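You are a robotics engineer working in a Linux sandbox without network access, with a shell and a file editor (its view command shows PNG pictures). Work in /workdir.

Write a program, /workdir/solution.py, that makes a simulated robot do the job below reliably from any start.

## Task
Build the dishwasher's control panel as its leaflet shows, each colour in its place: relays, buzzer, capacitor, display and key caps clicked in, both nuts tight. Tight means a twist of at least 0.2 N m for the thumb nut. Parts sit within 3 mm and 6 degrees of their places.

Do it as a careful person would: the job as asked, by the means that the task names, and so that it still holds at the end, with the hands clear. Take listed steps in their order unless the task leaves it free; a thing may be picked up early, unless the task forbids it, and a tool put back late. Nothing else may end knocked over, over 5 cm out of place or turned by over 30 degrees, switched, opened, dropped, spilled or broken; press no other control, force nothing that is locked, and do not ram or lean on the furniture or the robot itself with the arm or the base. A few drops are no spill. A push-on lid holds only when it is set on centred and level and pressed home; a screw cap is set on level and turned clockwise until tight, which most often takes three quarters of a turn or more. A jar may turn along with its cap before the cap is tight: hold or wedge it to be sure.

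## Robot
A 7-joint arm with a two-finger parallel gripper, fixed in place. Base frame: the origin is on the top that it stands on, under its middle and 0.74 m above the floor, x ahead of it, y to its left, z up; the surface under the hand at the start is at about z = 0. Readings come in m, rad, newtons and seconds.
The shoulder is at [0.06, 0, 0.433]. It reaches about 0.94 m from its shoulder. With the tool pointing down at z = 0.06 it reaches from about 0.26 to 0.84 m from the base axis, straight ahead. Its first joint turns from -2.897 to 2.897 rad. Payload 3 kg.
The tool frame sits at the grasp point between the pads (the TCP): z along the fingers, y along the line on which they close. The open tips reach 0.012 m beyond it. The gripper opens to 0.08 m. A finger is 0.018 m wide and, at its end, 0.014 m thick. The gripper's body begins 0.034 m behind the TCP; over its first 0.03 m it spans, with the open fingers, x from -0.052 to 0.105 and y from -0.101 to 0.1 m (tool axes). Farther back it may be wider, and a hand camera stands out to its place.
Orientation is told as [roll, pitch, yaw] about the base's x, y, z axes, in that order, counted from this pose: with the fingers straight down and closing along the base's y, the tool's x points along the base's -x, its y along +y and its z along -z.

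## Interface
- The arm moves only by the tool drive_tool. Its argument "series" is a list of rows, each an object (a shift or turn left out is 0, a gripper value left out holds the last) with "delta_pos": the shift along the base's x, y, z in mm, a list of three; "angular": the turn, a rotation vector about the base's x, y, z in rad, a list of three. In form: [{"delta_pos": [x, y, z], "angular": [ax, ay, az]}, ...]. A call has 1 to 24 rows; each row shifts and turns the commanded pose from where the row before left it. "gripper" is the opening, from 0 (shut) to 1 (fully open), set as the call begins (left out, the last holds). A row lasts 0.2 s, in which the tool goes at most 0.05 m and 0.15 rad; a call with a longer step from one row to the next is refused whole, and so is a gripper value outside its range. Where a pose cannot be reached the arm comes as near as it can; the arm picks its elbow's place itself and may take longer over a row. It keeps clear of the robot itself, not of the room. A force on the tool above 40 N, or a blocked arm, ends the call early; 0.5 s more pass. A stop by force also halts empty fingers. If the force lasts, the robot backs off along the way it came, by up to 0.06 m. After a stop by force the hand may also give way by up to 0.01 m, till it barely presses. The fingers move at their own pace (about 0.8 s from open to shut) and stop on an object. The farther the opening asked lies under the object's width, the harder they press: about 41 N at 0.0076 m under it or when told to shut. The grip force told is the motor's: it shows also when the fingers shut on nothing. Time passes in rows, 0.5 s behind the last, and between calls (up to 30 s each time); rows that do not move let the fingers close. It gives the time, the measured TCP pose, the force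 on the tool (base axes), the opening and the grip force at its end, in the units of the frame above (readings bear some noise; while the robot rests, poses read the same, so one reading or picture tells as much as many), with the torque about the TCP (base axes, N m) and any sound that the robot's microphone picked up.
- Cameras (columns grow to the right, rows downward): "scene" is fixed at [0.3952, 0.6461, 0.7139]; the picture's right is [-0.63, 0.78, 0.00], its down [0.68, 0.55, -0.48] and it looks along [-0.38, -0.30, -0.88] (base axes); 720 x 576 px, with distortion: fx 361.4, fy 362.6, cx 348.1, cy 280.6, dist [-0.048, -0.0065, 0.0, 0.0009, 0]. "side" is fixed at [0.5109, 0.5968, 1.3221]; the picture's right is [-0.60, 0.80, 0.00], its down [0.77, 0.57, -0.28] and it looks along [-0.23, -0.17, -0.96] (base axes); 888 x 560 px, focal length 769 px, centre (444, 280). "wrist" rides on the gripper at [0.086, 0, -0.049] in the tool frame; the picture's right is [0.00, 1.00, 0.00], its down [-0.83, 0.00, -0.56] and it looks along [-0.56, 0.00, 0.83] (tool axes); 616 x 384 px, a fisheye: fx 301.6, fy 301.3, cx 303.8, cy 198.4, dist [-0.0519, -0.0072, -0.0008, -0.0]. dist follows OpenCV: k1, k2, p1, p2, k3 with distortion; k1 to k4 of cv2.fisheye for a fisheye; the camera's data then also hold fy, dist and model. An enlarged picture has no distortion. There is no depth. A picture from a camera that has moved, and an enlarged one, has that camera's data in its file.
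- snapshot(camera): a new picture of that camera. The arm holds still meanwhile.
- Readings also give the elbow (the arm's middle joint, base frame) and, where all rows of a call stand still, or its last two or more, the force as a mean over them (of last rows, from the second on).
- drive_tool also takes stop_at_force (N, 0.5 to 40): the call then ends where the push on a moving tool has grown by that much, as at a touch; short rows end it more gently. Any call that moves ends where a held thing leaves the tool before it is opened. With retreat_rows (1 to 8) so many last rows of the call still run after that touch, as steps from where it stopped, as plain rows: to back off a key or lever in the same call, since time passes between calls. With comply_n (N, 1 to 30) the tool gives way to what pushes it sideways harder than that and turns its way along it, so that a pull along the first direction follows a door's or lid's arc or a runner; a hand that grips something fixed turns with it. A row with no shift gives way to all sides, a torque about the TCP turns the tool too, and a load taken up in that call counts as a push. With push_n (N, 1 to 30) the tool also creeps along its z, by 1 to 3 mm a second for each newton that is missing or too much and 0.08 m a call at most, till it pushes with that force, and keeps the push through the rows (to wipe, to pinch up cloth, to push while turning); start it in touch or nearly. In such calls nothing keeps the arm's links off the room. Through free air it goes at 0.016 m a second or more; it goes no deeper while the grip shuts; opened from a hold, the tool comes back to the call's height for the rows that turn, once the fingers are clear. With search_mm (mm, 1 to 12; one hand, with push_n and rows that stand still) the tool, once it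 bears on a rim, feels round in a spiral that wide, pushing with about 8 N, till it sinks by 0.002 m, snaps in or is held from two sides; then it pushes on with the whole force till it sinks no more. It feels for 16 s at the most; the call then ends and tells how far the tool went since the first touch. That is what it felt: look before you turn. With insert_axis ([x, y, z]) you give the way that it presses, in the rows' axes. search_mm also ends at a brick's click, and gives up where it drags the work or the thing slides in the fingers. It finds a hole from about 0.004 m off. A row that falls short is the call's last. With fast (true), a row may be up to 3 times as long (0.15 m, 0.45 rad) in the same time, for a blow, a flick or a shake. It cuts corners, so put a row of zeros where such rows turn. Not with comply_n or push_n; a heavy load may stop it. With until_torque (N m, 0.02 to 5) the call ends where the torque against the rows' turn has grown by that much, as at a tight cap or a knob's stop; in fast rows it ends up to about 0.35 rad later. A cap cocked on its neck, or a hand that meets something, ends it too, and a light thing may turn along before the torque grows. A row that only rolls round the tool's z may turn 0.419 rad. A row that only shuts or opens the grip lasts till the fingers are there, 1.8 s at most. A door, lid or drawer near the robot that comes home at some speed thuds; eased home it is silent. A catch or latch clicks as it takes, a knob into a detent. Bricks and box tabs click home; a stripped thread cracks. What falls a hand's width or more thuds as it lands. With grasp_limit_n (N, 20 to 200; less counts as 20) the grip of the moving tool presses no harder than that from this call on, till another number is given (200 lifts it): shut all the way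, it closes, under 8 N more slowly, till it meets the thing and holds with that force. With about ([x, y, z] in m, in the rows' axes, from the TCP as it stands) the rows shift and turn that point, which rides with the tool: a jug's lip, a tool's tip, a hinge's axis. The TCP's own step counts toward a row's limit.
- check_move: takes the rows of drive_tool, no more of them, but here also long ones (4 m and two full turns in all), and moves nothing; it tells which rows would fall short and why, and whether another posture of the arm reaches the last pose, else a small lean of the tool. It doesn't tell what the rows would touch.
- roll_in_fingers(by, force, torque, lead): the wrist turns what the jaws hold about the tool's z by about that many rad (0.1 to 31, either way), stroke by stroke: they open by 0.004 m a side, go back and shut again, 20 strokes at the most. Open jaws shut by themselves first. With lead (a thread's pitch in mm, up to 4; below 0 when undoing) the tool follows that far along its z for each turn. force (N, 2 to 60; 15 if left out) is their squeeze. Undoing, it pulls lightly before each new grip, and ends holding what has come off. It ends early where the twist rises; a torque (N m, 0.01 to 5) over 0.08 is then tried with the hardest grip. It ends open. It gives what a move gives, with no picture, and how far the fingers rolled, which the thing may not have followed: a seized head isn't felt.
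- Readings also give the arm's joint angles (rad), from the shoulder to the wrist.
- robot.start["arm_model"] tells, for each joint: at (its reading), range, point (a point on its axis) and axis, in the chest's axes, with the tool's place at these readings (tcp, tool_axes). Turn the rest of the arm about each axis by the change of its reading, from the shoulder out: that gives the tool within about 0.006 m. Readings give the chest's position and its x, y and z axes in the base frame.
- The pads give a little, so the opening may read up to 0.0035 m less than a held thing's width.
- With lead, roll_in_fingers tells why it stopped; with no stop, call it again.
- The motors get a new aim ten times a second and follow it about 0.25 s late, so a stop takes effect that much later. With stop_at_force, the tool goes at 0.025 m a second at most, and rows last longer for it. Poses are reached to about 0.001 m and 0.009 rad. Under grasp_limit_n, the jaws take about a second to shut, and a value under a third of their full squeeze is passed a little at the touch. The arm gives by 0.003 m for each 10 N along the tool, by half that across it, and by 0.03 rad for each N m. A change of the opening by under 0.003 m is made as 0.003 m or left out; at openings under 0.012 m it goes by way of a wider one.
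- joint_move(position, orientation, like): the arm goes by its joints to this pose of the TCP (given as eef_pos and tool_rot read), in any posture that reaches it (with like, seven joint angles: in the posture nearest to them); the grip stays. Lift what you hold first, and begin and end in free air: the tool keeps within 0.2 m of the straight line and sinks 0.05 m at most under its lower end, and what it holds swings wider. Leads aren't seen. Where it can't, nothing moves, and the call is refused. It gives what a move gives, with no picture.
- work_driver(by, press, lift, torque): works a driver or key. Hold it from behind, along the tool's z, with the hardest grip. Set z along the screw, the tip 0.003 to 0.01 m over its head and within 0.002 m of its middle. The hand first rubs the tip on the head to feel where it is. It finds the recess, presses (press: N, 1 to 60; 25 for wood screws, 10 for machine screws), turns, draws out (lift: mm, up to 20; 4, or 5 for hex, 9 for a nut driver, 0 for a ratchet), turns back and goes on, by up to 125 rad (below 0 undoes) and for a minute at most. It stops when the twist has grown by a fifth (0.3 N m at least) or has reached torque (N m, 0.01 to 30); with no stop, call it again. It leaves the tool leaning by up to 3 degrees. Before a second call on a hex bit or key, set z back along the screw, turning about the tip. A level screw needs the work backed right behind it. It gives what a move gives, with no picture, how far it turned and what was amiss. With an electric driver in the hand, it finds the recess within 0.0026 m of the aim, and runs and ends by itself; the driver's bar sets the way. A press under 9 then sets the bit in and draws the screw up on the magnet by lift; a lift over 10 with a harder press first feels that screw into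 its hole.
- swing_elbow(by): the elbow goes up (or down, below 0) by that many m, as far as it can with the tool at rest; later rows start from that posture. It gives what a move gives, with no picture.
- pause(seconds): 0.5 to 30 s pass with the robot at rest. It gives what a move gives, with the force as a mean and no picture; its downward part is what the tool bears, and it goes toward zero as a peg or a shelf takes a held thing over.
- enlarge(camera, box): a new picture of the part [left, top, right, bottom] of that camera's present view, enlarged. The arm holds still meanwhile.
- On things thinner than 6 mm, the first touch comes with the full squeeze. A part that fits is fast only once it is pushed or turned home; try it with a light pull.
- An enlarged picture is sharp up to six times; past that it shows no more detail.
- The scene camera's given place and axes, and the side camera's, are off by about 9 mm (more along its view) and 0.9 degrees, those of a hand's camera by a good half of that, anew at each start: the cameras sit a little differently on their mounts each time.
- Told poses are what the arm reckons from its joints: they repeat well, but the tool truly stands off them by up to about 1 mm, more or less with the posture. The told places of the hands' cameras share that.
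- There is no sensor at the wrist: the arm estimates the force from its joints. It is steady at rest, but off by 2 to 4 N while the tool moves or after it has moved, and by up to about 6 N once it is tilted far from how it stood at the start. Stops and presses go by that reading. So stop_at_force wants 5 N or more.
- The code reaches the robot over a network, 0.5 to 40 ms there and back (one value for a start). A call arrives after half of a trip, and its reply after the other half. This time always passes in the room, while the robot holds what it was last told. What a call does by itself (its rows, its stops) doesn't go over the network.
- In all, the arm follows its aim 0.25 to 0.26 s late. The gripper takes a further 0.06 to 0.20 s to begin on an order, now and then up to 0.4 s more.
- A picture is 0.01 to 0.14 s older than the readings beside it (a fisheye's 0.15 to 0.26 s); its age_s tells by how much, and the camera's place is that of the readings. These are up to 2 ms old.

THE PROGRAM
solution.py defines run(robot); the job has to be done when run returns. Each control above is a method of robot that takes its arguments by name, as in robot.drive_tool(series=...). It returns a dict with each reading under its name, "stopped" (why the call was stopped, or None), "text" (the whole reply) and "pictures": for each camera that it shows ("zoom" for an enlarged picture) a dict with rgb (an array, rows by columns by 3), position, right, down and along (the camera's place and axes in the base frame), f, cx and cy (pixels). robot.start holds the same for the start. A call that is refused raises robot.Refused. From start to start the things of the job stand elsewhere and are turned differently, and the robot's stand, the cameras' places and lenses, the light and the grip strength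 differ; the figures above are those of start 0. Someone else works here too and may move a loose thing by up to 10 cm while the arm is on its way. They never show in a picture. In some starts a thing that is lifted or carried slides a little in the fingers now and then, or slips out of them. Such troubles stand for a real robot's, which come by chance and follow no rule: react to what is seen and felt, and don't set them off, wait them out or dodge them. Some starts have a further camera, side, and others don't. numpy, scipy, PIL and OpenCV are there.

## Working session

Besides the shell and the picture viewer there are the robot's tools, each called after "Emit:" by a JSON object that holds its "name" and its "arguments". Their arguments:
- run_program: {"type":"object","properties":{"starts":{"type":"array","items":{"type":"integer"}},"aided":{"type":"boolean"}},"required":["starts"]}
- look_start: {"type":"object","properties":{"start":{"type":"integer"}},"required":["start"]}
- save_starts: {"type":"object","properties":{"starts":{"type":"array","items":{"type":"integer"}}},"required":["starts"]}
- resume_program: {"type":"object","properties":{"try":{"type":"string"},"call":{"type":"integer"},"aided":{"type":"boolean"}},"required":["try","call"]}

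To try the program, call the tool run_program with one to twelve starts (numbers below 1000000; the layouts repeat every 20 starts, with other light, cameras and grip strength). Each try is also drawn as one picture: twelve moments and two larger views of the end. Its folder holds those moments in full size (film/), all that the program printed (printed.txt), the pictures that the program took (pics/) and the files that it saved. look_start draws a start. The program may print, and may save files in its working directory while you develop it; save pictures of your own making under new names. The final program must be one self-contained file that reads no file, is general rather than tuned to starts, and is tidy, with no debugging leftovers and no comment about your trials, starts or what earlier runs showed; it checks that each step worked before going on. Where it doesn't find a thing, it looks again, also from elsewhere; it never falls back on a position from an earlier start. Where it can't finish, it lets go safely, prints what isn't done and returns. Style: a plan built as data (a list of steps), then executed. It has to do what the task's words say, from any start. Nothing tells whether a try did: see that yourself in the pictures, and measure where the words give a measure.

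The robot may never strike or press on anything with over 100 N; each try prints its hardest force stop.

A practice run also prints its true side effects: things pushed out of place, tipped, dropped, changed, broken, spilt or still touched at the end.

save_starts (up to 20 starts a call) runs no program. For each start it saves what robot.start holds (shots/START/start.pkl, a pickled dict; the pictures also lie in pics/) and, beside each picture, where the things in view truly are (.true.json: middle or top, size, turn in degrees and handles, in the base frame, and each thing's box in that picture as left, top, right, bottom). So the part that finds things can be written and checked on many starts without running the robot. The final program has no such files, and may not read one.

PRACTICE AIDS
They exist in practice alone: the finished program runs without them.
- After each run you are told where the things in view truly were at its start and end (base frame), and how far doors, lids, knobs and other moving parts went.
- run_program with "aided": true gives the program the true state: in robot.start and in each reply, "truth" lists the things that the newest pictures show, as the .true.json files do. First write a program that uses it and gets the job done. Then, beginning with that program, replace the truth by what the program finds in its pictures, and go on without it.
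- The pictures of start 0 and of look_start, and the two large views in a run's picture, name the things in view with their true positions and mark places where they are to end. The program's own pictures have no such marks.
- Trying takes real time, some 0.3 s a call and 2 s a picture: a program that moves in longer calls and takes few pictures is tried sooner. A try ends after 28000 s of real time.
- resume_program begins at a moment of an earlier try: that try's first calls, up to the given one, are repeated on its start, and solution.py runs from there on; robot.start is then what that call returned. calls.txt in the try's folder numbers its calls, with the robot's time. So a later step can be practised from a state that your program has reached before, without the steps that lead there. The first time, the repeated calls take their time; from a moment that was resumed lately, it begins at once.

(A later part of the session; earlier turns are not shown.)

```bash
cd /workdir && cat src/k_work.py src/z_main.py
```

```text
# ---------------------------------------------------------------- handling parts

TOUCH = 8.0
SNAP_FORCE = 30.0
NUT_OPENING = 0.034
NUT_TORQUE = 0.3
MOST_TURNING = 50.0
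DARINGS = np.array([0, 0, 0, 0, 0, 0.7, 0.7, 1.4, 1.4, 2, 2]) * MM


class Fitter(Worker):
    """Takes parts, turns them upright and mounts them."""

    def refit(self, part):
        """Trues the poses of a lying part and its neighbours by a close picture; tells whether it lies as was thought."""
        if part.kind.small and part.aloft():
            return True
        old, view = part.pose, self.picture()
        seen = self.find_small([view], 0.11, np.r_[old[:2, 3], 0])
        if not part.kind.small:
            play = [0.004, 0.004, 0.0003, 0, 0, 0.02] + part.tumbled * np.array([0, 0, 0.002, 0.02, 0.02, 0])
            pose, match = fit(part.kind.shape, [self.screens(view, part)], old, play, 0.008)
            part.score = match
            if match > 0.45:
                part.pose, seen = pose, [part]
        note('refit', part.name, part.score if part in seen else 0, between(old, part.pose), view=view, shapes=[(part.kind.shape, part.pose)])
        way, spin = between(old, part.pose)
        if part not in seen:
            part.lose()
        elif norm(way) < 0.008 and norm(spin) < 0.2:
            return True
        self.planner.barred.append(self.arm.aim)
        return False

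    def reach(self, stance):
        self.travel(stance.q)
        if not self.arm.can_slide(stance.tool):
            self.planner.barred.append(stance.tool)
            raise Trouble('the arm cannot go down there')

    def take(self, part, move):
        """Grips the part as planned and lifts it; tells False if the part was not as expected."""
        self.arm.jaws(move.width + JAW_PLAY + 0.003)
        self.reach(move.pick)
        if not self.refit(part):
            return False
        tool = part.pose @ move.grasp
        hover = shift(*(move.pick.hover - move.pick.tool)[:3, 3]) @ tool
        obstacles = self.scene.obstacles(*[part] * part.kind.small) + TABLE
        for play in (0.012, 0.008, JAW_PLAY):
            gap = self.planner.body(move.width + play).clearance(blend(hover, tool, np.linspace(0, 1, 6)), obstacles).min()
            if gap > LEAST_GAP:
                break
        if gap < 0:
            return False
        self.arm.jaws(move.width + play)
        self.slide(hover)
        self.way_out = hover
        if not self.slide(tool, 0.003, stop_at_force=TOUCH) and norm(between(self.arm.pose, tool)[0]) > 0.002:
            self.planner.barred.append(tool)
            part.lose()
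            raise Trouble(f'the hand met something on its way to the {part.name}')
        self.arm.jaws(0)
        note('grip', part.name, self.arm.gap, move.width, between(tool, self.arm.pose))
        if self.arm.gap < move.width - 0.0025 and not move.square:
            twist = wrap(heading(tool, Y) - heading(levelled(part.pose)), np.pi / 2)
            part.pose = shift(*part.pose[:3, 3]) @ turn(Z, twist) @ shift(*-part.pose[:3, 3]) @ part.pose
        if abs(self.arm.gap + 0.001 - np.ptp(carry(inverse(tool) @ part.pose, part.kind.held_points)[:, Y])) > 0.0028:
            part.lose()
            raise Trouble(f'the grip on the {part.name} is not as planned')
        self.held, self.width, self.lie = part, self.arm.gap, settled(part.kind, part.pose)
        self.grasp = inverse(part.pose) @ self.arm.pose @ shift(y=-(inverse(tool) @ self.arm.pose)[Y, 3])
        self.slide(hover, 0.005)
        self.way_out = None
        return True

    def see_grasp(self, view):
        """Trues the pose of the held part in the fingers, taking it to have slid only if the picture clearly says so."""
        part, best = self.held, (0.45, self.held.pose)
        self.screens(view, part)
        swing = 0.15 if part.kind.small else 0.06
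        for doubt, along, down, spin in ((0, 0.1, 0.3, 0.001), (0.1, 1.5, 3, 0.001), (0.2, 4, 5, swing)):
            play = [along * MM, 0.5 * MM, down * MM, 0.003, spin, 0.003]
            pose, match = fit(part.kind.shape, [view], part.pose, play, 0.002 + 1.5 * down * MM, self.arm.pose)
            note('  grasp', doubt, match, between(inverse(self.grasp), inverse(self.arm.pose) @ pose))
            if match - doubt > best[0]:
                best = (match - doubt, pose)
        note('in hand', part.name, best[0], between(inverse(self.grasp), inverse(self.arm.pose) @ best[1]), view=view, shapes=[(part.kind.shape, best[1])])
        sight = (best[1][:3, 3] - view.eye) / norm(best[1][:3, 3] - view.eye)
        depths = np.linspace(-0.008, 0.008, 81)
        ways = (best[1] - part.pose)[:3, 3] + np.outer(depths, sight)
        ways -= np.outer(ways @ self.arm.pose[:3, Y], self.arm.pose[:3, Y])
        oddness = ((norm(ways[:, :2]) / 0.8) ** 2 + (ways[:, Z] / np.where(ways[:, Z] < 0, 2, 0.7)) ** 2
                   + (depths * norm(part.kind.points).max() / 0.04) ** 2)
        part.pose = shift(*(part.pose - best[1])[:3, 3] + ways[np.argmin(oddness)]) @ best[1]
        self.grasp = inverse(part.pose) @ self.arm.pose

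    def let_go(self, pose):
        """Opens the fingers a little and leaves the held part at this pose."""
        part, self.held = self.held, None
        part.pose = pose
        self.arm.jaws(self.arm.gap + JAW_PLAY + 0.001)
        self.back_off()

    def back_off(self):
        if self.way_out is not None:
            way_out, self.way_out = self.way_out, None
            self.slide(way_out, 0.006)

    def set_down(self, place):
        """Carries the held part to a stance on the table and leaves it there."""
        part = self.held
        self.reach(place)
        view = self.picture()
        self.see_grasp(view)
        self.find_small([view], 0.11, place.tool[:3, 3] * [1, 1, 0])
        landed = part.kind.grounded(place.tool @ inverse(self.grasp))
        if self.body().clearance(place.tool[None], self.scene.obstacles(part))[0] < 0:
            raise Trouble(f'the spot for the {part.name} is taken')
        self.way_out = place.hover
        self.slide(shift(z=-0.001) @ landed @ self.grasp, 0.002, stop_at_force=TOUCH)
        note('set down', part.name, self.arm.stopped[:20], between(landed, part.pose), round(np.arccos(abs(part.pose[Z, :3]).max()) / DEG))
        if part.pose[Z, 3] > landed[Z, 3] + 0.006:
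            self.planner.barred.append(place.tool)
            raise Trouble(f'the {part.name} met something on its way down')
        pose = settled(part.kind, part.pose)
        if pose[Z, Z] < -0.9 and part.ends_alike():
            pose = pose @ turn(X, np.pi)
        self.let_go(pose)

    def shift_part(self, part, move):
        if self.take(part, move):
            self.set_down(move.place)

    def rake(self, part, rake):
        self.arm.jaws(rake.opening)
        self.reach(rake.start)
        old = part.pose
        if not self.refit(part):
            return
        tool = shift(*(part.pose - old)[:3, 3]) @ rake.start.tool
        self.way_out = rake.start.hover
        if not self.slide(tool, 0.003, stop_at_force=TOUCH) and not rake.on_top:
            self.planner.barred.append(tool)
            raise Trouble(f'the fingers found no room behind the {part.name}')
        if rake.on_top:
            self.slide(shift(z=-0.008) @ tool, 0.001, stop_at_force=TOUCH)
            tool = shift(z=-0.0015) @ self.arm.pose
            self.slide(tool)
        self.slide(shift(*rake.stroke) @ tool, 0.003, stop_at_force=15)
        note('rake', part.name, rake.on_top, rake.opening, rake.stroke * 1000, between(tool, self.arm.pose), self.arm.force)
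        part.pose = shift(*(self.arm.pose - tool)[:2, 3]) @ part.pose
        rise = (rake.start.hover - rake.start.tool)[:3, 3]
        self.way_out = shift(*rise - 0.003 * rake.stroke / norm(rake.stroke)) @ self.arm.pose
        self.back_off()
        part.lose()

    def make_way(self, part, plan):
        """Does one thing toward a grip that suits the part's seat."""
        planner = self.planner
        lying = part.pose[Z, Z] < 0.9
        move = lying and planner.to_stand(part) or part.kind.small and planner.aside(part)
        if move:
            return self.shift_part(part, move)
        near = sorted((other for other in self.scene.loose() if other is not part and other.pose is not None),
                      key=lambda other: part.boxes().distance(other.pose[:3, 3]).min())[:4]
        for count in range(1, len(near) + 1):
            if plan(near[:count]) or part.kind.small and planner.aside(part, near[:count]):
                move = planner.aside(near[count - 1])
                if move:
                    return self.shift_part(near[count - 1], move)
        old, chosen = part.pose, None
        for rake in list(itertools.islice(planner.rakes(part), 12)):
            part.pose = shift(*0.8 * rake.stroke) @ old
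            works = plan(near) or planner.aside(part, near)
            part.pose, chosen = old, rake if works or not chosen else chosen
            if works:
                break
        if chosen is None:
            return planner.barred.clear()
        swept = shift(*np.outer(np.linspace(0, 1, 6), chosen.stroke).T)
        for other in near:
            move = part.boxes().clearance(swept, other.boxes()).min() < 0.002 and planner.aside(other)
            if move:
                return self.shift_part(other, move)
        return self.rake(part, chosen)

    def bring(self, part, lifts, rises):
        """Takes the part and holds it over its seat; gives the transfer."""
        plan = lambda without=(): self.planner.to_seat(part, lifts, rises, without)
        for daring in DARINGS:
            self.planner.daring = daring
            if part.pose is None:
                self.locate(part)
            move = plan()
            if move is None:
                self.make_way(part, plan)
            elif self.take(part, move):
                self.planner.daring, self.arm.snapped = 0.0, False
                self.reach(move.place)
                return move
        raise Trouble(f'the {part.name} could not be brought to its seat')

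    def line_up(self, part, move):
        """Looks at the held part; gives its pose at its seat."""
        self.see_grasp(self.picture())
        seat = self.scene.panel @ part.seat
        return seat @ turn(Z, heading(inverse(seat) @ move.goal))

    def hover_at(self, pose):
        """Brings the held part to this pose, which is then the way out."""
        self.slide(pose @ self.grasp)
        self.way_out = self.arm.aim

    def feel_in(self, force, search):
        """Pushes the held part down and feels round for its seat."""
        self.arm.call('drive_tool', series=still(3), push_n=force, search_mm=search, insert_axis=[0, 0, -1])
        self.arm.aim = self.arm.pose
        note('feel', self.arm.stopped[18:60], self.arm.force)
        self.check_grip()

    def lower(self, seat, lift, entry):
        """Lowers the held part till it is by the lift short of its seat, or at least past the entry's height."""
        part, goal = self.held, shift(z=lift - 0.001) @ seat
        for search in (3, 5, None):
            self.slide(goal @ self.grasp, 0.002, stop_at_force=TOUCH)
            note('lower', part.name, lift, self.arm.stopped[:20], between(seat, part.pose), self.arm.force)
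            if self.arm.snapped or part.pose[Z, 3] - seat[Z, 3] < entry:
                return
            if search:
                self.feel_in(10, search)
                goal = shift(z=(goal - part.pose)[Z, 3]) @ part.pose
        raise Trouble(f'the {part.name} does not go into its place')

    def inspect(self, part, play):
        """The pose at which a picture shows a part near its seat, or None."""
        view = self.screens(self.picture(), part)
        pose, match = fit(part.kind.shape, [view], part.pose, play, 0.005, self.scene.panel)
        note('seated', part.name, match, between(self.scene.panel @ part.seat, pose), view=view, shapes=[(part.kind.shape, pose)])
        return pose if match > 0.45 else None

    def lower_onto_studs(self, part):
        entry = STUD_TOP * MM - part.seat[Z, 3] - (0.024 if part.kind is FASCIA else 0)
        rise = STUD_TOP * MM - part.seat[Z, 3] + 0.01
        move = self.bring(part, (0, 0.003), (rise,))
        seat = self.line_up(part, move)
        lift, side_step = (move.goal - seat)[Z, 3], self.planner.side_step(part)
        self.hover_at(shift(z=lift + rise) @ side_step @ seat)
        for step in (side_step, np.eye(4)):
            if not self.slide(shift(z=entry + 0.0025) @ step @ seat @ self.grasp, 0.002, stop_at_force=TOUCH):
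                raise Trouble(f'the {part.name} met something over the studs')
        note('low', between(seat, part.pose))
        self.lower(seat, lift, lift + 0.004)
        self.let_go(seat)
        pose = self.inspect(part, [0.001, 0.001, 0.003, 0.01, 0.01, 0.005])
        if pose is None or abs(carry(pose, part.kind.points) - carry(seat, part.kind.points)).max() > 0.0035:
            raise Trouble(f'the {part.name} does not lie flat in its place')

    def insert(self, part):
        """Sets the part into its socket, and pushes it home if the fingers have room for that."""
        is_cap = part.kind is KEY_CAP
        move = self.bring(part, (0.008, 0.004, 0) if is_cap else (0, 0.003), (0.028, 0.022))
        seat = self.line_up(part, move)
        lift = (move.goal - self.scene.panel @ part.seat)[Z, 3]
        self.hover_at(shift(z=lift + (move.place.hover - move.place.tool)[Z, 3]) @ seat)
        self.lower(seat, lift, 0.013 if is_cap else 0.0038)
        if not is_cap and lift < 0.001 and not self.arm.snapped:
            self.feel_in(SNAP_FORCE, 3)
            note('down', between(seat, part.pose))
        part.in_seat = True
        self.let_go(seat)

    def click_in(self, part):
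        if not part.in_seat:
            self.insert(part)
        if not self.arm.snapped:
            self.press(part)
        note('clicked', part.name, self.arm.snapped, truth_of(self, part))
        if not self.arm.snapped:
            part.pose, part.top_known, part.tumbled, part.in_seat = part.pose @ turn(X, np.pi), True, True, False
            if part.kind.mark:
                part.lose()
            raise Trouble(f'the {part.name} does not click in this way round')

    def press(self, part):
        """Presses a part home with the shut fingers' tips."""
        top = carry(part.pose, part.kind.points)[:, Z].max()
        yaws, tilts = (v.ravel() for v in np.meshgrid(np.arange(12) * np.pi / 6, TILTS[:7]))
        edges = shift(9 * MM * np.sign(tilts), 0, -TIP)
        tools = shift(*part.pose[:2, 3], top) @ turn(Z, heading(self.scene.panel) + yaws) @ turn(Y, tilts) @ DOWN @ edges
        self.planner.postures = {}
        stance = self.planner.best_stance(tools, 3 * abs(tilts) + abs(np.sin(yaws)), hand(0), self.scene.obstacles(part),
                                          lambda tool: np.outer((0.03, 0.022), UP))
        if stance is None:
            raise Trouble(f'the {part.name} cannot be pressed')
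        self.arm.jaws(0)
        self.reach(stance)
        self.way_out = stance.hover
        self.slide(shift(z=0.006) @ stance.tool, 0.003, stop_at_force=TOUCH)
        self.slide(shift(z=-0.012) @ stance.tool, 0.0007, stop_at_force=SNAP_FORCE)
        note('press', self.arm.stopped[:60], between(stance.tool, self.arm.pose), self.arm.force)
        self.back_off()

    def twist(self, start, angle, torque, spin_step=0.135):
        """One clockwise stroke on the nut between the fingers; tells whether the twist rose by the torque."""
        self.arm.jaws(0)
        if not 0.022 < self.arm.gap < 0.029:
            raise Trouble('the nut is not between the fingers')
        self.arm.slide(shift(z=-0.0015) @ start @ turn(Z, angle), spin_step=spin_step, until_torque=torque)
        rose = 'torque grew' in self.arm.stopped
        note('twist', rose, between(start, self.arm.pose), self.arm.gap, self.arm.force)
        self.arm.jaws(NUT_OPENING)
        self.arm.slide(start)
        return rose

    def screw_on(self, part):
        if not part.in_seat:
            move = self.bring(part, (0.006,), (0.028, 0.02))
            seat = self.line_up(part, move)
            self.hover_at(shift(z=0.024) @ seat)
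            self.lower(seat, 0.003, 0.0105)
            self.let_go(seat)
            part.in_seat = True
        stance, angle = self.planner.turning(part, part.pose[:3, 3] + 0.0115 * UP)
        self.arm.jaws(NUT_OPENING)
        self.reach(stance)
        self.way_out = stance.hover
        self.slide(stance.tool, 0.002, stop_at_force=TOUCH)
        rises = []
        while sum(rises[-4:]) < 3 and rises.count(False) * angle < MOST_TURNING:
            rises.append(self.twist(stance.tool, angle, NUT_TORQUE))
        self.twist(stance.tool, min(angle, 1.4), 2 * NUT_TORQUE, 0.06)
        self.back_off()
        pose = self.inspect(part, [0.0003, 0.0003, 0.004, 0, 0, 0])
        note('nut', ''.join(str(int(r)) for r in rises), truth_of(self, part))
        if pose is None:
            part.lose()
        if pose is None or pose[Z, 3] - part.pose[Z, 3] > 0.002:
            raise Trouble(f'the {part.name} is not screwed down')

    def recover(self):
        """Gets the hand free, and puts down what it holds."""
        self.planner.daring = 0.0
        if self.way_out is not None and not self.held:
            self.arm.jaws(self.arm.gap + JAW_PLAY)
        self.back_off()
        if self.held:
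            place = self.planner.unloading(self.held, self.grasp, self.width, self.lie)
            if place is None:
                raise Trouble(f'there is no spot for the {self.held.name}')
            self.set_down(place)

    def withdraw(self):
        """Takes the hand well up and away from the work."""
        if self.scene.panel is not None:
            self.look_at(self.scene.panel[:3, 3], 0.3)


# ---------------------------------------------------------------- the job

def seat(x, y, z):
    return shift(x * MM, y * MM, z * MM)


PLAN = [
    (Fitter.lower_onto_studs, 'circuit board', BOARD, 'green', seat(0, 0, 18)),
    *((Fitter.click_in, f'{colour} relay', RELAY, colour, seat(*place, 31))
      for colour, place in zip(('black', 'blue', 'orange'), RELAYS)),
    (Fitter.click_in, 'buzzer', BUZZER, 'black', seat(46, 21, 28.5)),
    (Fitter.click_in, 'capacitor', CAPACITOR, 'red', seat(83, 21, 31)),
    (Fitter.click_in, 'display', DISPLAY, 'black', seat(-72, -22, 32.5)),
    (Fitter.lower_onto_studs, 'fascia', FASCIA, 'white', seat(0, 0, 24)),
    *((Fitter.screw_on, f'{side} nut', NUT, 'yellow', seat(*place, 57.5)) for side, place in zip(('left', 'right'), STUDS)),
    *((Fitter.click_in, f'{colour} key cap', KEY_CAP, colour, seat(*place, 47.3))
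      for colour, place in zip(('red', 'white', 'yellow', 'purple', 'green'), KEYS)),
]
ATTEMPTS = 16


def attempt(fitter, action, *arguments):
    """Tries an action till it works; tells whether it did."""
    for _ in range(ATTEMPTS):
        try:
            fitter.recover()
            action(fitter, *arguments)
            return True
        except Trouble as trouble:
            note('TROUBLE', str(trouble), '%.0fs' % (time.time() - NOTE['t0']))
    return False


def run(robot):
    parts = [Part(*step[1:]) for step in PLAN]
    fitter = Fitter(robot, parts)
    start_notes(fitter)
    if attempt(fitter, Fitter.survey):
        after_survey(fitter)
        for (action, *_), part in zip(PLAN, parts):
            part.mounted = attempt(fitter, action, part)
            if not part.mounted:
                break
    attempt(fitter, Fitter.withdraw)
    missing = [part.name for part in parts if not part.mounted]
    print('Not mounted: ' + ', '.join(missing) if missing else 'The control panel is built.')
```

```bash
cd /workdir && cat src/j_eyes.py src/h_scene.py
```

```text
# ---------------------------------------------------------------- moving about and looking

class Worker:
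    """Moves the hand through the room and keeps the scene up to date."""

    def __init__(self, robot, parts):
        self.arm = Arm(robot)
        self.scene = Scene(parts)
        self.planner = Planner(self.scene, self.arm)
        self.correction = np.eye(4)
        self.held = self.grasp = self.width = self.lie = None
        self.way_out = None
        height, width = robot.start['pictures']['wrist']['rgb'].shape[:2]
        self.zoom = [(width - height) // 2 + 6, 13, (width + height) // 2 - 8, height - 1]
        self.lens = inverse(self.arm.pose) @ camera_pose(robot.start['pictures']['wrist'])

    def body(self):
        load = self.held.kind.shape.boxes.at(inverse(self.grasp)) if self.held else NOTHING
        return hand(self.arm.gap) + load

    def check_grip(self):
        if self.held:
            self.held.pose = self.arm.pose @ inverse(self.grasp)
            if self.arm.gap < self.width - 0.005 or 'left the tool' in self.arm.stopped:
                part, self.held = self.held, None
                part.lose()
                part.tumbled = True
                raise Trouble(f'the {part.name} slipped out of the fingers')

    def travel(self, q):
        stops = route(self.arm.q, q, self.body(), self.scene.obstacles(self.held))
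        try:
            if stops is None:
                raise Blocked('there is no free way')
            for stop in stops:
                for _ in range(20):
                    pieces = int(abs((stop - self.arm.q) * JOINT_WEIGHTS).max()) + 1
                    there = self.arm.swing(self.arm.q + (stop - self.arm.q) / pieces) and pieces == 1
                    self.check_grip()
                    if there or self.arm.stopped:
                        break
                if self.arm.stopped or norm(between(self.arm.pose, tool_pose(stop))[0]) > 0.005:
                    raise Blocked('the arm was held up on its way')
        except Blocked:
            self.planner.barred.append(tool_pose(q))
            raise

    def slide(self, goal, step=0.01, **options):
        whole_way = self.arm.slide(goal, step, **options)
        self.check_grip()
        return whole_way

    def screens(self, view, *without):
        """The view, with all that may hide things in it but the small loose parts and the ones named."""
        small = [part for part in self.scene.loose() if part.kind.small and part is not self.held]
        view.screens = hand(view.gap)[:9].at(view.tool) + self.scene.obstacles(*small, *without)
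        return view

    def picture(self, wide=False):
        self.arm.call('pause', seconds=0.5)
        self.check_grip()
        if wide:
            picture = self.arm.call('snapshot', camera='wrist')['pictures']['wrist']
        else:
            picture = self.arm.call('enlarge', camera='wrist', box=self.zoom)['pictures']['zoom']
        return self.screens(View(picture, self.arm.pose, self.arm.gap, self.correction))

    def look_at(self, target, distance, side=0.0, lean=0.1, wide=False):
        """A picture of the target from about this side and lean of the line of sight, or None."""
        obstacles, options = self.scene.obstacles(self.held), []
        for more_side, more_lean, share in itertools.product((0, 0.5, -0.5, 1, -1), (0, -0.2, -0.4, -0.65, 0.2), (1, 1.25)):
            yaw = np.arctan2(*outward(target)[1::-1]) + side + more_side
            camera = (shift(*target) @ turn(Z, yaw) @ turn(Y, -lean - more_lean) @ DOWN @ turn(Z, np.pi / 2)
                      @ shift(z=-distance * share))
            options.append((abs(more_side) + 1.5 * abs(more_lean) + share, camera))
        for _, camera in sorted(options, key=lambda option: option[0]):
            tool = camera @ inverse(self.lens)
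            if (self.body().clearance(tool[None], obstacles + TABLE)[0] > 0.02
                    and not STAND.hide(target[None], camera[:3, 3], -0.012)[0]):
                found = best_posture([tool], obstacles, self.arm.q)
                if found and found[0] < 3:
                    try:
                        self.travel(found[1][0])
                    except Blocked:
                        continue
                    return self.picture(wide)
        return None

    def look_round(self, target):
        views = [self.look_at(target, 0.27, side, lean) for side, lean in ((0, -0.2), (-1.5, 0.15), (1.5, 0.15))]
        return [view for view in views if view]

    def find_housing(self):
        start = np.arctan2(*outward(self.arm.pose[:3, 3])[1::-1])
        for swing in (0, 0.6, -0.6, 1.2, -1.2):
            tool = shift(SHOULDER[X]) @ turn(Z, wrap(start + swing)) @ shift(0.33, 0, 0.42) @ turn(Y, 0.5) @ DOWN
            found = best_posture([tool], STAND, self.arm.q)
            if not found:
                continue
            self.travel(found[1][0])
            view = self.picture(wide=True)
            top = TopView(view, view.eye * [1, 1, 0], 0.65, 0.004)
            dark = (top.shades[..., 0] - 0.8 * top.shades[..., 2] < -0.6) & top.seen
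            for score, pose in find_slabs(top, dark, (0.305, 0.125), 1):
                if score > 0.55:
                    self.scene.panel = pose if pose[:3, Y] @ pose[:3, 3] > 0 else pose @ turn(Z, np.pi)
                    return view
        raise Trouble('the housing was not found')

    def survey(self):
        """Finds the housing, trues the camera on it, and finds the leaflet and the parts."""
        scene = self.scene
        scene.panel = scene.leaflet = None
        scan = self.find_housing()
        overviews = [self.look_at(carry(scene.panel, np.array([[x, 0.05, 0]]))[0], 0.42) for x in (-0.33, 0, 0.33)]
        overviews = [view for view in overviews if view]
        views = overviews + self.look_round(scene.panel[:3, 3] + 0.02 * UP)
        for view in views:
            view.screens = hand(view.gap)[:9].at(view.tool) + STAND
        for _ in range(2):
            scene.panel, self.correction, share = calibrate(views, scene.panel, self.correction)
        if share < 0.75:
            raise Trouble('the housing was not seen clearly')
        scan.correct(self.correction)
        leaflet, match = fit(LEAFLET, overviews, scene.panel @ LEAFLET_PLACE, [0.02, 0.02, 0, 0, 0, 0.01], 0.04, scene.panel)
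        scene.leaflet = leaflet if match > 0.5 else None
        scene.table_shade = np.median([TopView(view, view.focus(), 0.2, 0.004).table for view in overviews], 0)
        for part in scene.parts:
            if not part.kind.small:
                self.find_large(part, views + [scan])
        self.find_small(overviews, 0.33)
        for x, y in SEARCH_SPOTS:
            if all(part.pose is not None for part in scene.parts):
                break
            self.search(carry(scene.panel, np.array([[x, y, 0]]))[0], 0.36)

    def top_view(self, view, centre, half, cell, *without):
        self.screens(view, *without).screens += HOUSING_BULK.at(self.scene.panel)
        return TopView(view, centre, half, cell, self.scene.table_shade)

    def find_large(self, part, views):
        best, tried = 0.25, []
        for view in views:
            top = self.top_view(view, view.focus(), 0.5, 0.004, part)
            for _, slab in find_slabs(top, top.member(part.colour), 2 * part.kind.shape.boxes.halves[0, :2], 2):
                if all(norm(slab - other).max() > 0.03 for other in tried):
                    tried.append(slab)
                    for guess in (slab, slab @ turn(Z, np.pi)):
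                        seeing = [self.screens(other, part) for other in views]
                        pose, match = fit(part.kind.shape, seeing, guess, [0.012, 0.012, 0, 0, 0, 0.05], 0.02)
                        if part.tumbled:
                            pose, match = propped(part.kind.shape, seeing, pose, match)
                        if match > best:
                            best, part.pose = match, pose
            if best > 0.3:
                break

    def find_small(self, views, half, centre=None):
        """Gives each loose small part the pose of the best sighting that fits it; tells which were seen."""
        parts = [part for part in self.scene.loose() if part.kind.small and part is not self.held and not part.aloft()]
        found = []
        for view in views:
            top = self.top_view(view, view.focus() if centre is None else centre, half, CELL)
            for colour in sorted({part.colour for part in parts}):
                alike = [part for part in parts if part.colour == colour]
                found += [(*sighting, colour, view) for sighting in top.sightings(colour, alike)]
        taken, seen = [], []
        for score, kind, pose, colour, view in sorted(found, key=lambda f: -f[0]):
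            if any(norm(pose[:2, 3] - place) < 0.02 for place in taken):
                continue
            taken.append(pose[:2, 3])
            away = lambda part: 0.06 if part.pose is None else norm(part.pose[:2, 3] - pose[:2, 3])
            alike = [part for part in parts if (part.kind, part.colour) == (kind, colour) and part not in seen]
            part = min(alike, key=away, default=None)
            if part and score > (0.58 if away(part) < 0.015 else 0.64 if part.pose is None else 0.76):
                if away(part) > 0.004 or abs(part.pose[Z, :3] @ pose[Z, :3]) < 0.9: note('sight', part.name, score, pose[:3, 3] * 1000, pose[Z, :3], view=view if len(views) == 1 else None, shapes=[(kind.shape, pose)])
                if kind is not NUT:
                    pose, part.sureness = right_way_up(kind, pose, view, part.pose, part.sureness * (away(part) < 0.015))
                part.pose = pose
                part.score = score
                seen.append(part)
        return seen

    def search(self, place, distance, side=0.0):
        view = self.look_at(place, distance, side, 0.3)
        if view:
            for part in self.scene.loose():
                if part.pose is None and not part.kind.small:
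                    self.find_large(part, [view, self.picture(wide=True)])
            self.find_small([view], 0.7 * distance)

    def search_ledges(self, part, place):
        spots = self.scene.ledges(place)
        if part.kind.small and len(spots):
            views = self.look_round(spots[:200].mean(0))
            pose = fallen_pose(part, views, spots, self.scene.table_shade)
            dump_fallen(part, views, spots, pose)
            if pose is not None:
                part.pose = pose if part.kind is NUT else right_way_up(part.kind, pose, views[0], None, 0)[0]

    def locate(self, part):
        """Looks for a part where it was last seen, on the things there and on the panel, then all over the table."""
        place, spots = part.last_place, carry(self.scene.panel, np.array([(x, y, 0) for x, y in SEARCH_SPOTS]))
        looks = []
        if place is not None:
            spots = spots[np.argsort(norm(spots - place))]
            looks = [(self.search, place, 0.24 if part.kind.small else 0.36), (self.search_ledges, part, place),
                     (self.search, place, 0.3, 1.3), (self.search_ledges, part, self.scene.panel[:3, 3])]
        for look, *arguments in looks + [(self.search, spot, 0.36) for spot in spots]:
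            if part.pose is None:
                look(*arguments)
        if part.pose is None:
            raise Trouble(f'the {part.name} was not found')


SEARCH_SPOTS = [(-0.38, 0.15), (-0.38, -0.1), (-0.12, -0.12), (0.12, -0.12), (0.38, -0.05), (0.38, 0.22), (0.12, 0.14),
                (-0.12, 0.14)]


# ---------------------------------------------------------------- what lies where

@dataclass(eq=False)
class Part:
    name: str
    kind: Kind
    colour: str
    seat: np.ndarray
    pose: np.ndarray = None
    last_place: np.ndarray = None
    sureness: float = 0.0
    top_known: bool = False
    tumbled: bool = False
    in_seat: bool = False
    mounted: bool = False

    def lose(self):
        self.pose, self.last_place = None, self.pose[:3, 3] * [1, 1, 0]
        self.top_known = self.in_seat = False

    def ends_alike(self):
        """Whether nothing tells which end is its top."""
        return self.kind.small and not (self.top_known or self.kind.mark or self.kind is NUT)

    def rests(self):
        """The ways in which it may lie; a nut leaves its usual one only by a fall."""
        return self.kind.rests[:1 if self.kind is NUT and not self.tumbled else None]

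    def aloft(self):
        """Whether it lies on something higher than the table."""
        return self.pose is not None and carry(self.pose, self.kind.points)[:, Z].min() > 0.004

    def boxes(self):
        return NOTHING if self.pose is None else self.kind.shape.boxes.at(self.pose)


class Scene:
    """The housing, the room and the parts, as far as they have been seen."""

    def __init__(self, parts):
        self.parts = parts
        self.panel = None
        self.leaflet = None
        self.table_shade = None

    def stand_up(self):
        """The leaflet, which stands behind the housing."""
        if self.leaflet is None:
            return LEAFLET.boxes.grown(0.035).at(self.panel @ LEAFLET_PLACE)
        return LEAFLET.boxes.grown(0.003).at(self.leaflet)

    def room(self):
        if self.panel is None:
            return STAND
        return sum((part.boxes() for part in self.parts if part.mounted),
                   STAND + (HOUSING.boxes + WALLS + OTHER_WORK).at(self.panel) + self.stand_up())

    def obstacles(self, *without):
        return sum((part.boxes().grown(1.5 * MM) for part in self.loose() if part not in without), self.room())

    def ledges(self, place):
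        """Points on the things near a place that a falling part may come down on, the nearest first."""
        things = sum((part.boxes() for part in self.parts), STAND[:1] + HOUSING.boxes.at(self.panel))
        steps, heights = np.arange(-150, 151, 10), np.arange(0, 0.102, 0.002)
        spots = place * [1, 1, 0] + grid(steps, steps, 0)
        spots[:, Z] = ((things.distance(spots[:, None] + np.outer(heights, UP)).min(-1) < 0.001) * heights).max(1)
        spots = spots[spots[:, Z] > 0]
        return spots[np.argsort(norm(spots - place))]

    def loose(self):
        return [part for part in self.parts if not part.mounted]

    @staticmethod
    def ease(spots, obstacles):
        """High for places with much room round them and within easy reach."""
        reach = norm(spots[:, :2] - SHOULDER[:2])
        return np.minimum(obstacles.distance(spots).min(1), 0.13) - 0.6 * np.maximum(abs(reach - 0.46) - 0.08, 0)

    def open_spots(self, part, count=6):
        spots = carry(self.panel, grid(np.arange(-460, 461, 20), np.arange(-180, 301, 20), 10))
        obstacles = self.obstacles(part)
        merit = self.ease(spots, obstacles) - 0.08 * norm(spots - part.pose[:3, 3])
        merit[obstacles.distance(spots).min(1) < norm(part.kind.points).max() + 0.01] = -np.inf
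        chosen = []
        while len(chosen) < count and np.isfinite(merit.max()):
            chosen.append(spots[np.argmax(merit)])
            merit[norm(spots - chosen[-1]) < 0.07] = -np.inf
        return np.reshape(chosen, (-1, 3))
```

```bash
cd /workdir && cat src/f_things.py src/g_find.py
```

```text
# ---------------------------------------------------------------- the things (mm, in the panel's axes)

STUDS = ((-118, -4), (118, 18))
STUD_TOP = 63.5
KEYS = [(-22 + 30 * k, -22) for k in range(5)]
RELAYS = [(-94 + 30 * k, 21) for k in range(3)]


def block(x, y, length, width, z0, z1):
    return x - length / 2, x + length / 2, y - width / 2, y + width / 2, z0, z1


HOUSING = Drawing(
    Boxes.spanning(block(0, 0, 300, 120, 0, 5.8), *(block(0, s * 48.5, 270, 3, 0, 24) for s in (-1, 1)),
                   *(block(s * 133.5, 0, 3, 100, 0, 24) for s in (-1, 1)),
                   *(block(0, s * 36, 200, 6, 0, 18) for s in (-1, 1)), *(block(*s, 8, 8, 0, STUD_TOP) for s in STUDS)),
    np.vstack([frame(0, 0, 300, 120, 5.8, 8), frame(0, 0, 270, 100, 24, 8), frame(0, 0, 264, 94, 24, 8),
               *(frame(0, s * 36, 200, 6, 18, 10) for s in (-1, 1)),
               *(ring(*s, 3, STUD_TOP, 16) for s in STUDS), *(ring(*s, 8, 18, 16) for s in STUDS)]))
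HOUSING_BULK = HOUSING.boxes + Boxes.spanning(block(0, 0, 270, 100, 0, 24))
BOARD_DRAWING = Drawing(
    Boxes.spanning(block(0, 0, 256, 88, 0, 2.5), block(4, 17, 26, 28, 0, 23.7), block(-64, 21, 85, 33, 0, 7.5),
                   block(-72, -22, 55, 27, 0, 8.6), block(46, 21, 27, 27, 0, 7.5), block(83, 21, 19, 19, 0, 9.6),
                   *(block(*key, 14, 12, 0, 14.5) for key in KEYS)),
    np.vstack([frame(0, 0, 256, 88, 2.5, 8), frame(4, 17, 26, 28, 23.7), *(ring(*s, 4.7, 2.5) for s in STUDS),
               *(frame(*key, 14, 12, 14.5) for key in KEYS), ring(46, 21, 11.3, 7.5), ring(46, 21, 13.85, 7.5),
               ring(83, 21, 7.3, 9.6), ring(83, 21, 9.85, 9.6),
               *(frame(*relay, 20.8 + w, 28.8 + w, 7.5) for relay in RELAYS for w in (0, 4)),
               *(frame(-72, -22, 50.8 + w, 22.8 + w, 8.6) for w in (0, 4))]))
FASCIA_DRAWING = Drawing(
    Boxes.spanning(block(0, 0, 270, 100, 0, 27), block(0, 16, 80, 14, 0, 41)),
    np.vstack([frame(0, 0, 270, 100, 27, 8), frame(0, 0, 270, 100, 0, 12), frame(0, 16, 80, 14, 41),
               frame(-72, -22, 48, 20, 27), *(frame(*key, 20.8, 16.8, 27, 4) for key in KEYS),
               *(ring(*s, 4.5, 27) for s in STUDS)]))


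def rounded_box(size, edge):
    half = np.array(size) / 2
    tips = np.vstack([np.eye(3), (1 - np.eye(3)) * 0.5 ** 0.5, np.full((1, 3), 3 ** -0.5)])
    hull = (CORNERS[:, None] * (half - edge + edge * tips)).reshape(-1, 3)
    return Solid(Boxes(np.eye(4)[None], half[None] * MM), hull * MM)


def turned(*profile):
    """A solid of revolution from (radius, z) pairs."""
    half = abs(np.array(profile)).max(0)[[0, 0, 1]]
    return Solid(Boxes(np.eye(4)[None], half[None] * MM), np.vstack([ring(0, 0, r, z, 32)[:, :3] for r, z in profile]))


def grid(xs, ys, z):
    return np.array([(x, y, z) for x in xs for y in ys]) * MM


def upright(pose):
    return abs(pose[Z, Z]) > 0.9


@dataclass(eq=False)
class Kind:
    """A kind of part.

    spins is the number of turns about z at which it fits its seat, ups its axes that may point up when
    it lies, the usual one first, grip the box that the pads may hold, and mark the brighter and the
    darker points that tell how it lies.
    """
    shape: object
    spins: int
    ups: tuple = (Z,)
    grip: Boxes = None
    mark: tuple = None

    def __post_init__(self):
        self.round = self.spins > 2
        self.small = isinstance(self.shape, Solid)
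        self.grip = self.grip or self.shape.boxes
        self.points = self.shape.hull if self.small else self.shape.boxes.corners().reshape(-1, 3)
        self.held_points = self.points if self.small else self.grip.corners()[0]
        lies = {X: turn(Y, np.pi / 2), Y: turn(X, np.pi / 2), Z: np.eye(4)}
        self.rests = [self.grounded(lies[up]) for up in self.ups]

    def grounded(self, pose):
        """The pose raised or lowered till the part touches the table."""
        return shift(z=-carry(pose, self.points)[..., Z].min(-1)) @ pose

    def lookalikes(self, pose):
        """The pose, and the one that is rolled onto the next long side or, for a nut, turned over."""
        along = int(np.argmax(self.shape.boxes.halves[0]))
        if self is NUT:
            return [pose, pose @ turn(X, np.pi)]
        if self.round or abs(pose[Z, along]) > 0.5:
            return [pose]
        rolled = pose @ turn(along, np.pi / 2)
        return [pose, shift(z=(self.grounded(rolled) - self.grounded(pose))[Z, 3]) @ rolled]


def dot(inner, outer, z):
    return ring(0, 0, inner, z, 12)[:, :3], ring(0, 0, outer, z, 12)[:, :3]


def core(z0, z1):
    return Boxes.spanning(block(0, 0, 6, 6, z0, z1))


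BOARD = Kind(BOARD_DRAWING, 1, grip=Boxes.spanning(block(4, 17, 26, 28, 2.5, 23.7)))
FASCIA = Kind(FASCIA_DRAWING, 1, grip=Boxes.spanning(block(0, 16, 80, 15, 27, 41)))
RELAY = Kind(rounded_box((20, 28, 21), 1), 2, (Z, X, Y))
KEY_CAP = Kind(rounded_box((20, 16, 28), 1.5), 2, (Y, X, Z))
DISPLAY = Kind(rounded_box((50, 22, 24), 0.3), 1, (Z, Y, X),
               mark=(grid(np.arange(2, 6), (-5.6, 0, 5.6), 12), grid(np.arange(2, 6), (-8.6, 8.6), 12)))
BUZZER = Kind(turned((11, 7.5), (10.5, 8), (11, -7.5), (10.5, -8)), 24, (Z, Y), core(-8, 8), dot(0.7, 6, 8))
CAPACITOR = Kind(turned((5.5, 10.5), (7, 9), (7, -9), (5.5, -10.5)), 24, (Y, Z), core(-9, 9), dot(2.5, 6.4, 10.3))
NUT = Kind(turned((13.3, 7.5), (13.3, -0.5), (8, -7.5)), 24, (Z, Y), core(-0.5, 7.5))

LEAFLET_SLOPE = turn(X, 54 * DEG)
LEAFLET = Drawing(Boxes.spanning((-210, 210, 0, 327, -150, 0)).at(LEAFLET_SLOPE),
                  frame(0, 163.5, 420, 327, 0, 8) @ np.kron(np.eye(2), LEAFLET_SLOPE[:3, :3].T))
LEAFLET_PLACE = shift(0, 0.234)
WALLS = Boxes.spanning((-1500, 1500, 410, 900, 0, 1500), (-1200, -565, -900, 900, 0, 1500))
OTHER_WORK = Boxes.spanning((580, 1500, -400, 900, 0, 150), (525, 580, -120, 60, 0, 25))


# ---------------------------------------------------------------- finding things

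CELL = 1.5 * MM
PATCH_PAD = 70
COLOURS = {
    'black': lambda light, red, blue: (blue < 0.5) & (red < 0.15) & (
        (light < -0.25) & (2 * blue - light > 0.8) & (red > -0.45) | (red < -0.22) & (blue > 0.12)),
    'white': lambda light, red, blue: (light > -0.3) & (blue > 0.07) & (blue < 0.45),
    'blue': lambda light, red, blue: (red < -0.28) & (blue > 0.42),
    'purple': lambda light, red, blue: (red > -0.05) & (blue > 0.38),
    'green': lambda light, red, blue: (red < -0.33) & (blue < 0.08),
    'yellow': lambda light, red, blue: (blue < -0.33) & (red < 0.15 - 0.15 * blue) & (red > -0.25),
    'orange': lambda light, red, blue: (blue < -0.33) & (red > 0.15 - 0.15 * blue),
    'red': lambda light, red, blue: (red > 0.18) & (blue > -0.3) & (blue < 0.38),
}


class TopView:
    """A picture laid flat just over a level floor, with its shades counted from those of the table."""

    def __init__(self, view, centre, half, cell, table=None):
        steps = np.arange(-half, half, cell)
        self.view, self.cell, self.floor = view, cell, centre[Z]
        self.points = centre + np.stack(np.broadcast_arrays(steps[None], steps[:, None], 0.01), -1)
        drop = view.eye[Z] - self.floor
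        ground = view.eye + (self.points[::2, ::2] - view.eye) * (drop - 0.002) / max(drop - 0.01, 0.005)
        seen = view.sees(ground.reshape(-1, 3)).reshape(ground.shape[:2])
        self.seen = np.kron(seen, np.ones((2, 2), bool))[:len(steps), :len(steps)]
        self.shades = shades(sample(view.image, view.project(self.points)))
        if table is None:
            table = np.median(self.shades[self.seen & (norm(self.points - centre) < 0.35)], 0)
        self.table = view.table_shade(table)
        self.shades -= self.table

    def member(self, colour):
        return COLOURS[colour](*np.moveaxis(self.shades, -1, 0)) & self.seen

    def patches(self, colour):
        """The cells of this colour, with marks, bores and glints filled in."""
        member = binary_closing(self.member(colour))
        patches = label(member)[0]
        filled = np.uint8(binary_fill_holes(member))
        for k, box in enumerate(find_objects(patches)):
            cells = np.argwhere(patches[box] == k + 1) + [box[0].start, box[1].start]
            if 40 < len(cells) * (self.cell / MM) ** 2 < 450:
                cv2.fillConvexPoly(filled, cv2.convexHull(np.int32(cells[:, ::-1])), 1)
        if colour in ('black', 'white'):
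            vivid = binary_opening(self.member('blue') | self.member('purple'), iterations=2)
            filled &= ~binary_dilation(vivid, iterations=3)
        return binary_opening(filled)

    def template(self, kind, pose):
        """The cells behind which the thing stands, a rim round them, and the place of their corner."""
        eye, points = self.view.eye, carry(pose, kind.points)
        flat = eye + (points - eye) * (self.points[0, 0, Z] - eye[Z]) / np.minimum(points[:, 2:] - eye[Z], -0.01)
        outline = cv2.convexHull(np.float32((flat - self.points[0, 0])[:, :2] / self.cell))[:, 0]
        corner = np.floor(outline.min(0)).astype(int) - 4
        size = np.minimum(np.ceil(outline.max(0)).astype(int) + 5 - corner, PATCH_PAD)
        fine = cv2.fillConvexPoly(np.zeros(size[::-1] * 4, np.float32), np.int32((outline - corner) * 4 + 2), 1)
        inside = cv2.resize(fine, size.tolist(), interpolation=cv2.INTER_AREA)
        return inside, cv2.dilate(inside, np.ones((7, 7))) - inside, corner

    @staticmethod
    def window(cells, corner, size):
        return cv2.warpAffine(np.float32(cells), np.c_[np.eye(2), -corner], (int(size[0]), int(size[1])))

    def overlap(self, kind, pose, member):
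        """How well the thing at this pose and the member cells cover each other, 0 to 1."""
        inside, rim, corner = self.template(kind, pose)
        here, seen = (self.window(cells, corner, inside.shape[::-1]) for cells in (member, self.seen))
        return (inside * here).sum() / ((inside * (0.75 * seen + 0.25)).sum() + (rim * here).sum() + 1e-6)

    def lay_on(self, kind, rest, member, box):
        """Score and pose of a thing that lies this way up where it best covers a patch of member cells."""
        origin, end = np.array([[box[1].start, box[0].start], [box[1].stop, box[0].stop]])
        patch = self.window(member, origin - PATCH_PAD // 2, end - origin + PATCH_PAD)
        best = (0.0, None)
        for yaw in np.arange(1 if kind.round and upright(rest) else 15) * 12 * DEG:
            pose = shift(*self.points[box].mean((0, 1))[:2], self.floor) @ turn(Z, yaw) @ rest
            inside, rim, corner = self.template(kind, pose)
            scores = cv2.matchTemplate(patch, inside / (inside.sum() + 1e-6) - rim / (rim.sum() + 1e-6), cv2.TM_CCORR)
            _, score, _, place = cv2.minMaxLoc(scores)
            score *= 0.75 + 0.25 * min(1.1 * inside.sum() / member[box].sum(), 1)
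            if score > best[0]:
                best = (score, shift(*(place + origin - PATCH_PAD // 2 - corner) * self.cell) @ pose)
        return best

    def guesses(self, parts, member):
        """Odds, kind and pose of what each patch of member cells may be."""
        rest, lies = member.copy(), dict.fromkeys((part.kind, k) for part in parts for k in range(len(part.rests())))
        for box in find_objects(label(member)[0]):
            for _ in range(3):
                if not 70 < rest[box].sum() * (self.cell / MM) ** 2 < 6000:
                    break
                tries = [(*self.lay_on(kind, kind.rests[k], rest, box), kind, k > 0) for kind, k in lies]
                best, pose, kind, _ = max(tries, key=lambda t: t[0])
                if best < 0.4:
                    break
                yield from ((-0.04 * unusual, *guess[::-1]) for score, *guess, unusual in tries if score > best - 0.12)
                inside, rim, corner = self.template(kind, pose)
                rest &= self.window(inside + rim, -corner, rest.shape) < 0.5

    def sightings(self, colour, parts):
        """Score, kind and pose of each thing that may be one of these parts of one colour."""
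        member, found = self.patches(colour), []

        def trued(kind, pose, play):
            spin = 0 if kind.round and upright(pose) else 0.12
            return fit(kind.shape, [self.view], pose, [play, play, 0.0005, 0, 0, spin], 1.6 * play)

        for odds, kind, pose in self.guesses(parts, member):
            pose, match = trued(kind, pose, 0.0025)
            found.append(((self.overlap(kind, pose, member) + match) / 2 + odds, kind, pose))
        for part in parts:
            kind = part.kind
            if part.pose is not None and self.overlap(kind, part.pose, member) > 0.08:
                usual = lambda pose: not part.tumbled and (pose[Z, Z] if kind is NUT else abs(pose[Z, kind.ups[0]])) > 0.9
                pose, match = max((trued(kind, lie, 0.004) for lie in kind.lookalikes(part.pose)),
                                  key=lambda found: found[1] + 0.1 * usual(found[0]))
                overlap = self.overlap(kind, pose, member)
                found.append((max((overlap + match) / 2 + 0.05, (match - 0.05) * (overlap > 0.15)), kind, pose))
        return found


def right_way_up(kind, pose, view, before, sureness):
    """Of the poses with the same outline, the one that shows the part's mark, or is as before, or has its top up.

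    sureness is the weight of the pose before; that of the new pose is given with it.
    """
    options = [pose @ flip for flip in (np.eye(4), turn(Z, np.pi), turn(X, np.pi), turn(Y, np.pi))]
    merits = []
    for option in options:
        merit = 0.01 * option[Z, Z]
        if before is not None:
            merit += (0.02 + sureness / 2) * (option[:3, Z] @ before[:3, Z] + option[:3, X] @ before[:3, X])
        if kind.mark:
            bright, dark = (carry(option, points) for points in kind.mark)
            sight = view.eye - bright.mean(0)
            if option[:3, Z] @ sight > 0.25 * norm(sight) and view.sees(bright).all():
                light = [shades(sample(view.image, view.project(points)[None]))[..., 0].mean() for points in (bright, dark)]
                merit += light[0] - light[1] - 0.1
        merits.append(merit)
    second, best = np.argsort(merits)[-2:]
    return options[best], min(merits[best] - merits[second], 0.15)


def fallen_pose(part, views, spots, table):
    """The pose in any attitude at which the views show a small part on one of the spots, or None."""
    kind, best = part.kind, (0.55, None)
    tables = [view.table_shade(table) for view in views]

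    def share(pose):
        fillings = [shades(kind.shape.filling(view, pose)) - shade for view, shade in zip(views, tables)]
        shares = [COLOURS[part.colour](*filling.T).mean() for filling in fillings if len(filling) > 60]
        return min(shares) if len(shares) > 1 else 0

    def trued(pose, play):
        pose, match = fit(kind.shape, views, pose, [play] * 3 + [60 * play] * 3, 1.5 * play)
        return match * (share(pose) > 0.4), pose

    shares = np.array([share(shift(*spot) @ kind.rests[0]) for spot in spots])
    lies = [turn(Z, yaw * DEG) @ lie for rest in kind.rests for lie in kind.lookalikes(rest)[:1 + (kind is NUT)]
            for yaw in np.arange(0, 180, 180 if kind.round and upright(rest) else 45)]
    for k in np.argsort(-np.minimum(shares, 0.8), kind='stable')[:(shares > 0.6 * shares.max() + 0.05).sum()]:
        found = max((trued(shift(*spots[k]) @ lie, 0.005) for lie in lies), key=first)
        for play in (0.005, 0.005, 0.002, 0.002) * (found[0] > 0.3):
            found = max(found, trued(found[1], play), key=first)
        best = max(best, found, key=first)
        if best[0] > 0.75:
            break
    note('fallen', part.name, best[0], len(spots), shares.max(), (shares > 0.6 * shares.max() + 0.05).sum())
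    return best[1]


def propped(shape, views, pose, match):
    """The pose and match of a large part that may lie flat at this pose, or with an edge on something."""
    found = [(match + 0.08, pose)]
    for height, roll, pitch in ((0.012, 0.2, 0), (0.012, -0.2, 0), (0.012, 0, 0.08), (0.012, 0, -0.08), (0.03, 0, 0)):
        tilted = pose @ nudge([0, 0, height, roll, pitch, 0])
        for play in (0.012, 0.004):
            tilted, match = fit(shape, views, tilted, np.array([1, 1, 1, 12, 6, 4]) * play, 1.6 * play, tilted)
        found.append((match, tilted))
    return max(found, key=first)[::-1]


def find_slabs(top, member, size, count=3):
    """Poses of the rectangles of this size that best fill the member cells and leave a free rim."""
    points, seen, cell = top.points, top.seen, top.cell
    inner = np.round(np.array(size) / cell).astype(int) | 1
    outer = inner + 2 * round(0.012 / cell)
    maps = np.dstack([member & seen, seen]).astype(np.float32)
    middle = (np.array(member.shape) - 1) / 2
    found = []
    for yaw in np.arange(0, 180, 3):
        warp = cv2.getRotationMatrix2D(middle.tolist(), float(yaw), 1)
        turned_maps = cv2.warpAffine(maps, warp, member.shape)
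        inside, whole = (cv2.boxFilter(turned_maps, -1, box.tolist(), normalize=False, borderType=cv2.BORDER_CONSTANT)
                         for box in (inner, outer))
        rim = whole - inside
        score = (inside[..., 0] / (0.7 * inside[..., 1] + 0.3 * inner.prod())
                 - (rim[..., 0] + 30) / (rim[..., 1] + 30))
        row, col = np.unravel_index(np.argmax(score), score.shape)
        x, y = points[0, 0, :2] + cell * (cv2.invertAffineTransform(warp) @ [col, row, 1])
        found.append((score[row, col], shift(x, y) @ turn(Z, yaw * DEG)))
    best = []
    for score, pose in sorted(found, key=lambda f: -f[0]):
        if score > 0.3 and all(norm(pose[:2, 3] - other[:2, 3]) > 0.08 for _, other in best):
            best.append((score, pose))
    return best[:count]


def calibrate(views, panel, correction):
    """The housing's pose and the camera's true seat on the hand, from pictures of the housing."""
    mount = views[0].lens
    starts = [fit(HOUSING, [view], panel, [0.006, 0.006, 0.004, 0.01, 0.01, 0.02], 0.012)[0] for view in views]
    prior = np.array([0.1, 0.1, 2e-4, 2e-4, 2e-4, 1] + [0.005] * 3 + [0.01] * 3)
    total = np.zeros(12)
    for reach in np.array([1.5, 1.5, 1.2, 1.0, 1.0]) * MM:
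        traces = [t for t in (HOUSING.trace(view, start, reach) for view, start in zip(views, starts)) if t]
        peaks, weights = np.concatenate([t.peaks(1.5) for t in traces], 1)

        def moved(step):
            for view in views:
                view.correct(correction @ mount @ nudge((total + step)[6:]) @ inverse(mount))
            return np.concatenate([t.moved(panel @ nudge((total + step)[:6])) for t in traces])

        for _ in range(2):
            now, jacobian = slopes(moved, 12)
            total = total + robust_step(peaks - now, jacobian, weights, max(np.median(abs(peaks - now)), 1), prior, total)
        misses = peaks - moved(np.zeros(12))
        starts = [panel @ nudge(total[:6])] * len(views)
    return starts[0], correction @ mount @ nudge(total[6:]) @ inverse(mount), np.mean(abs(misses) < 1)
```

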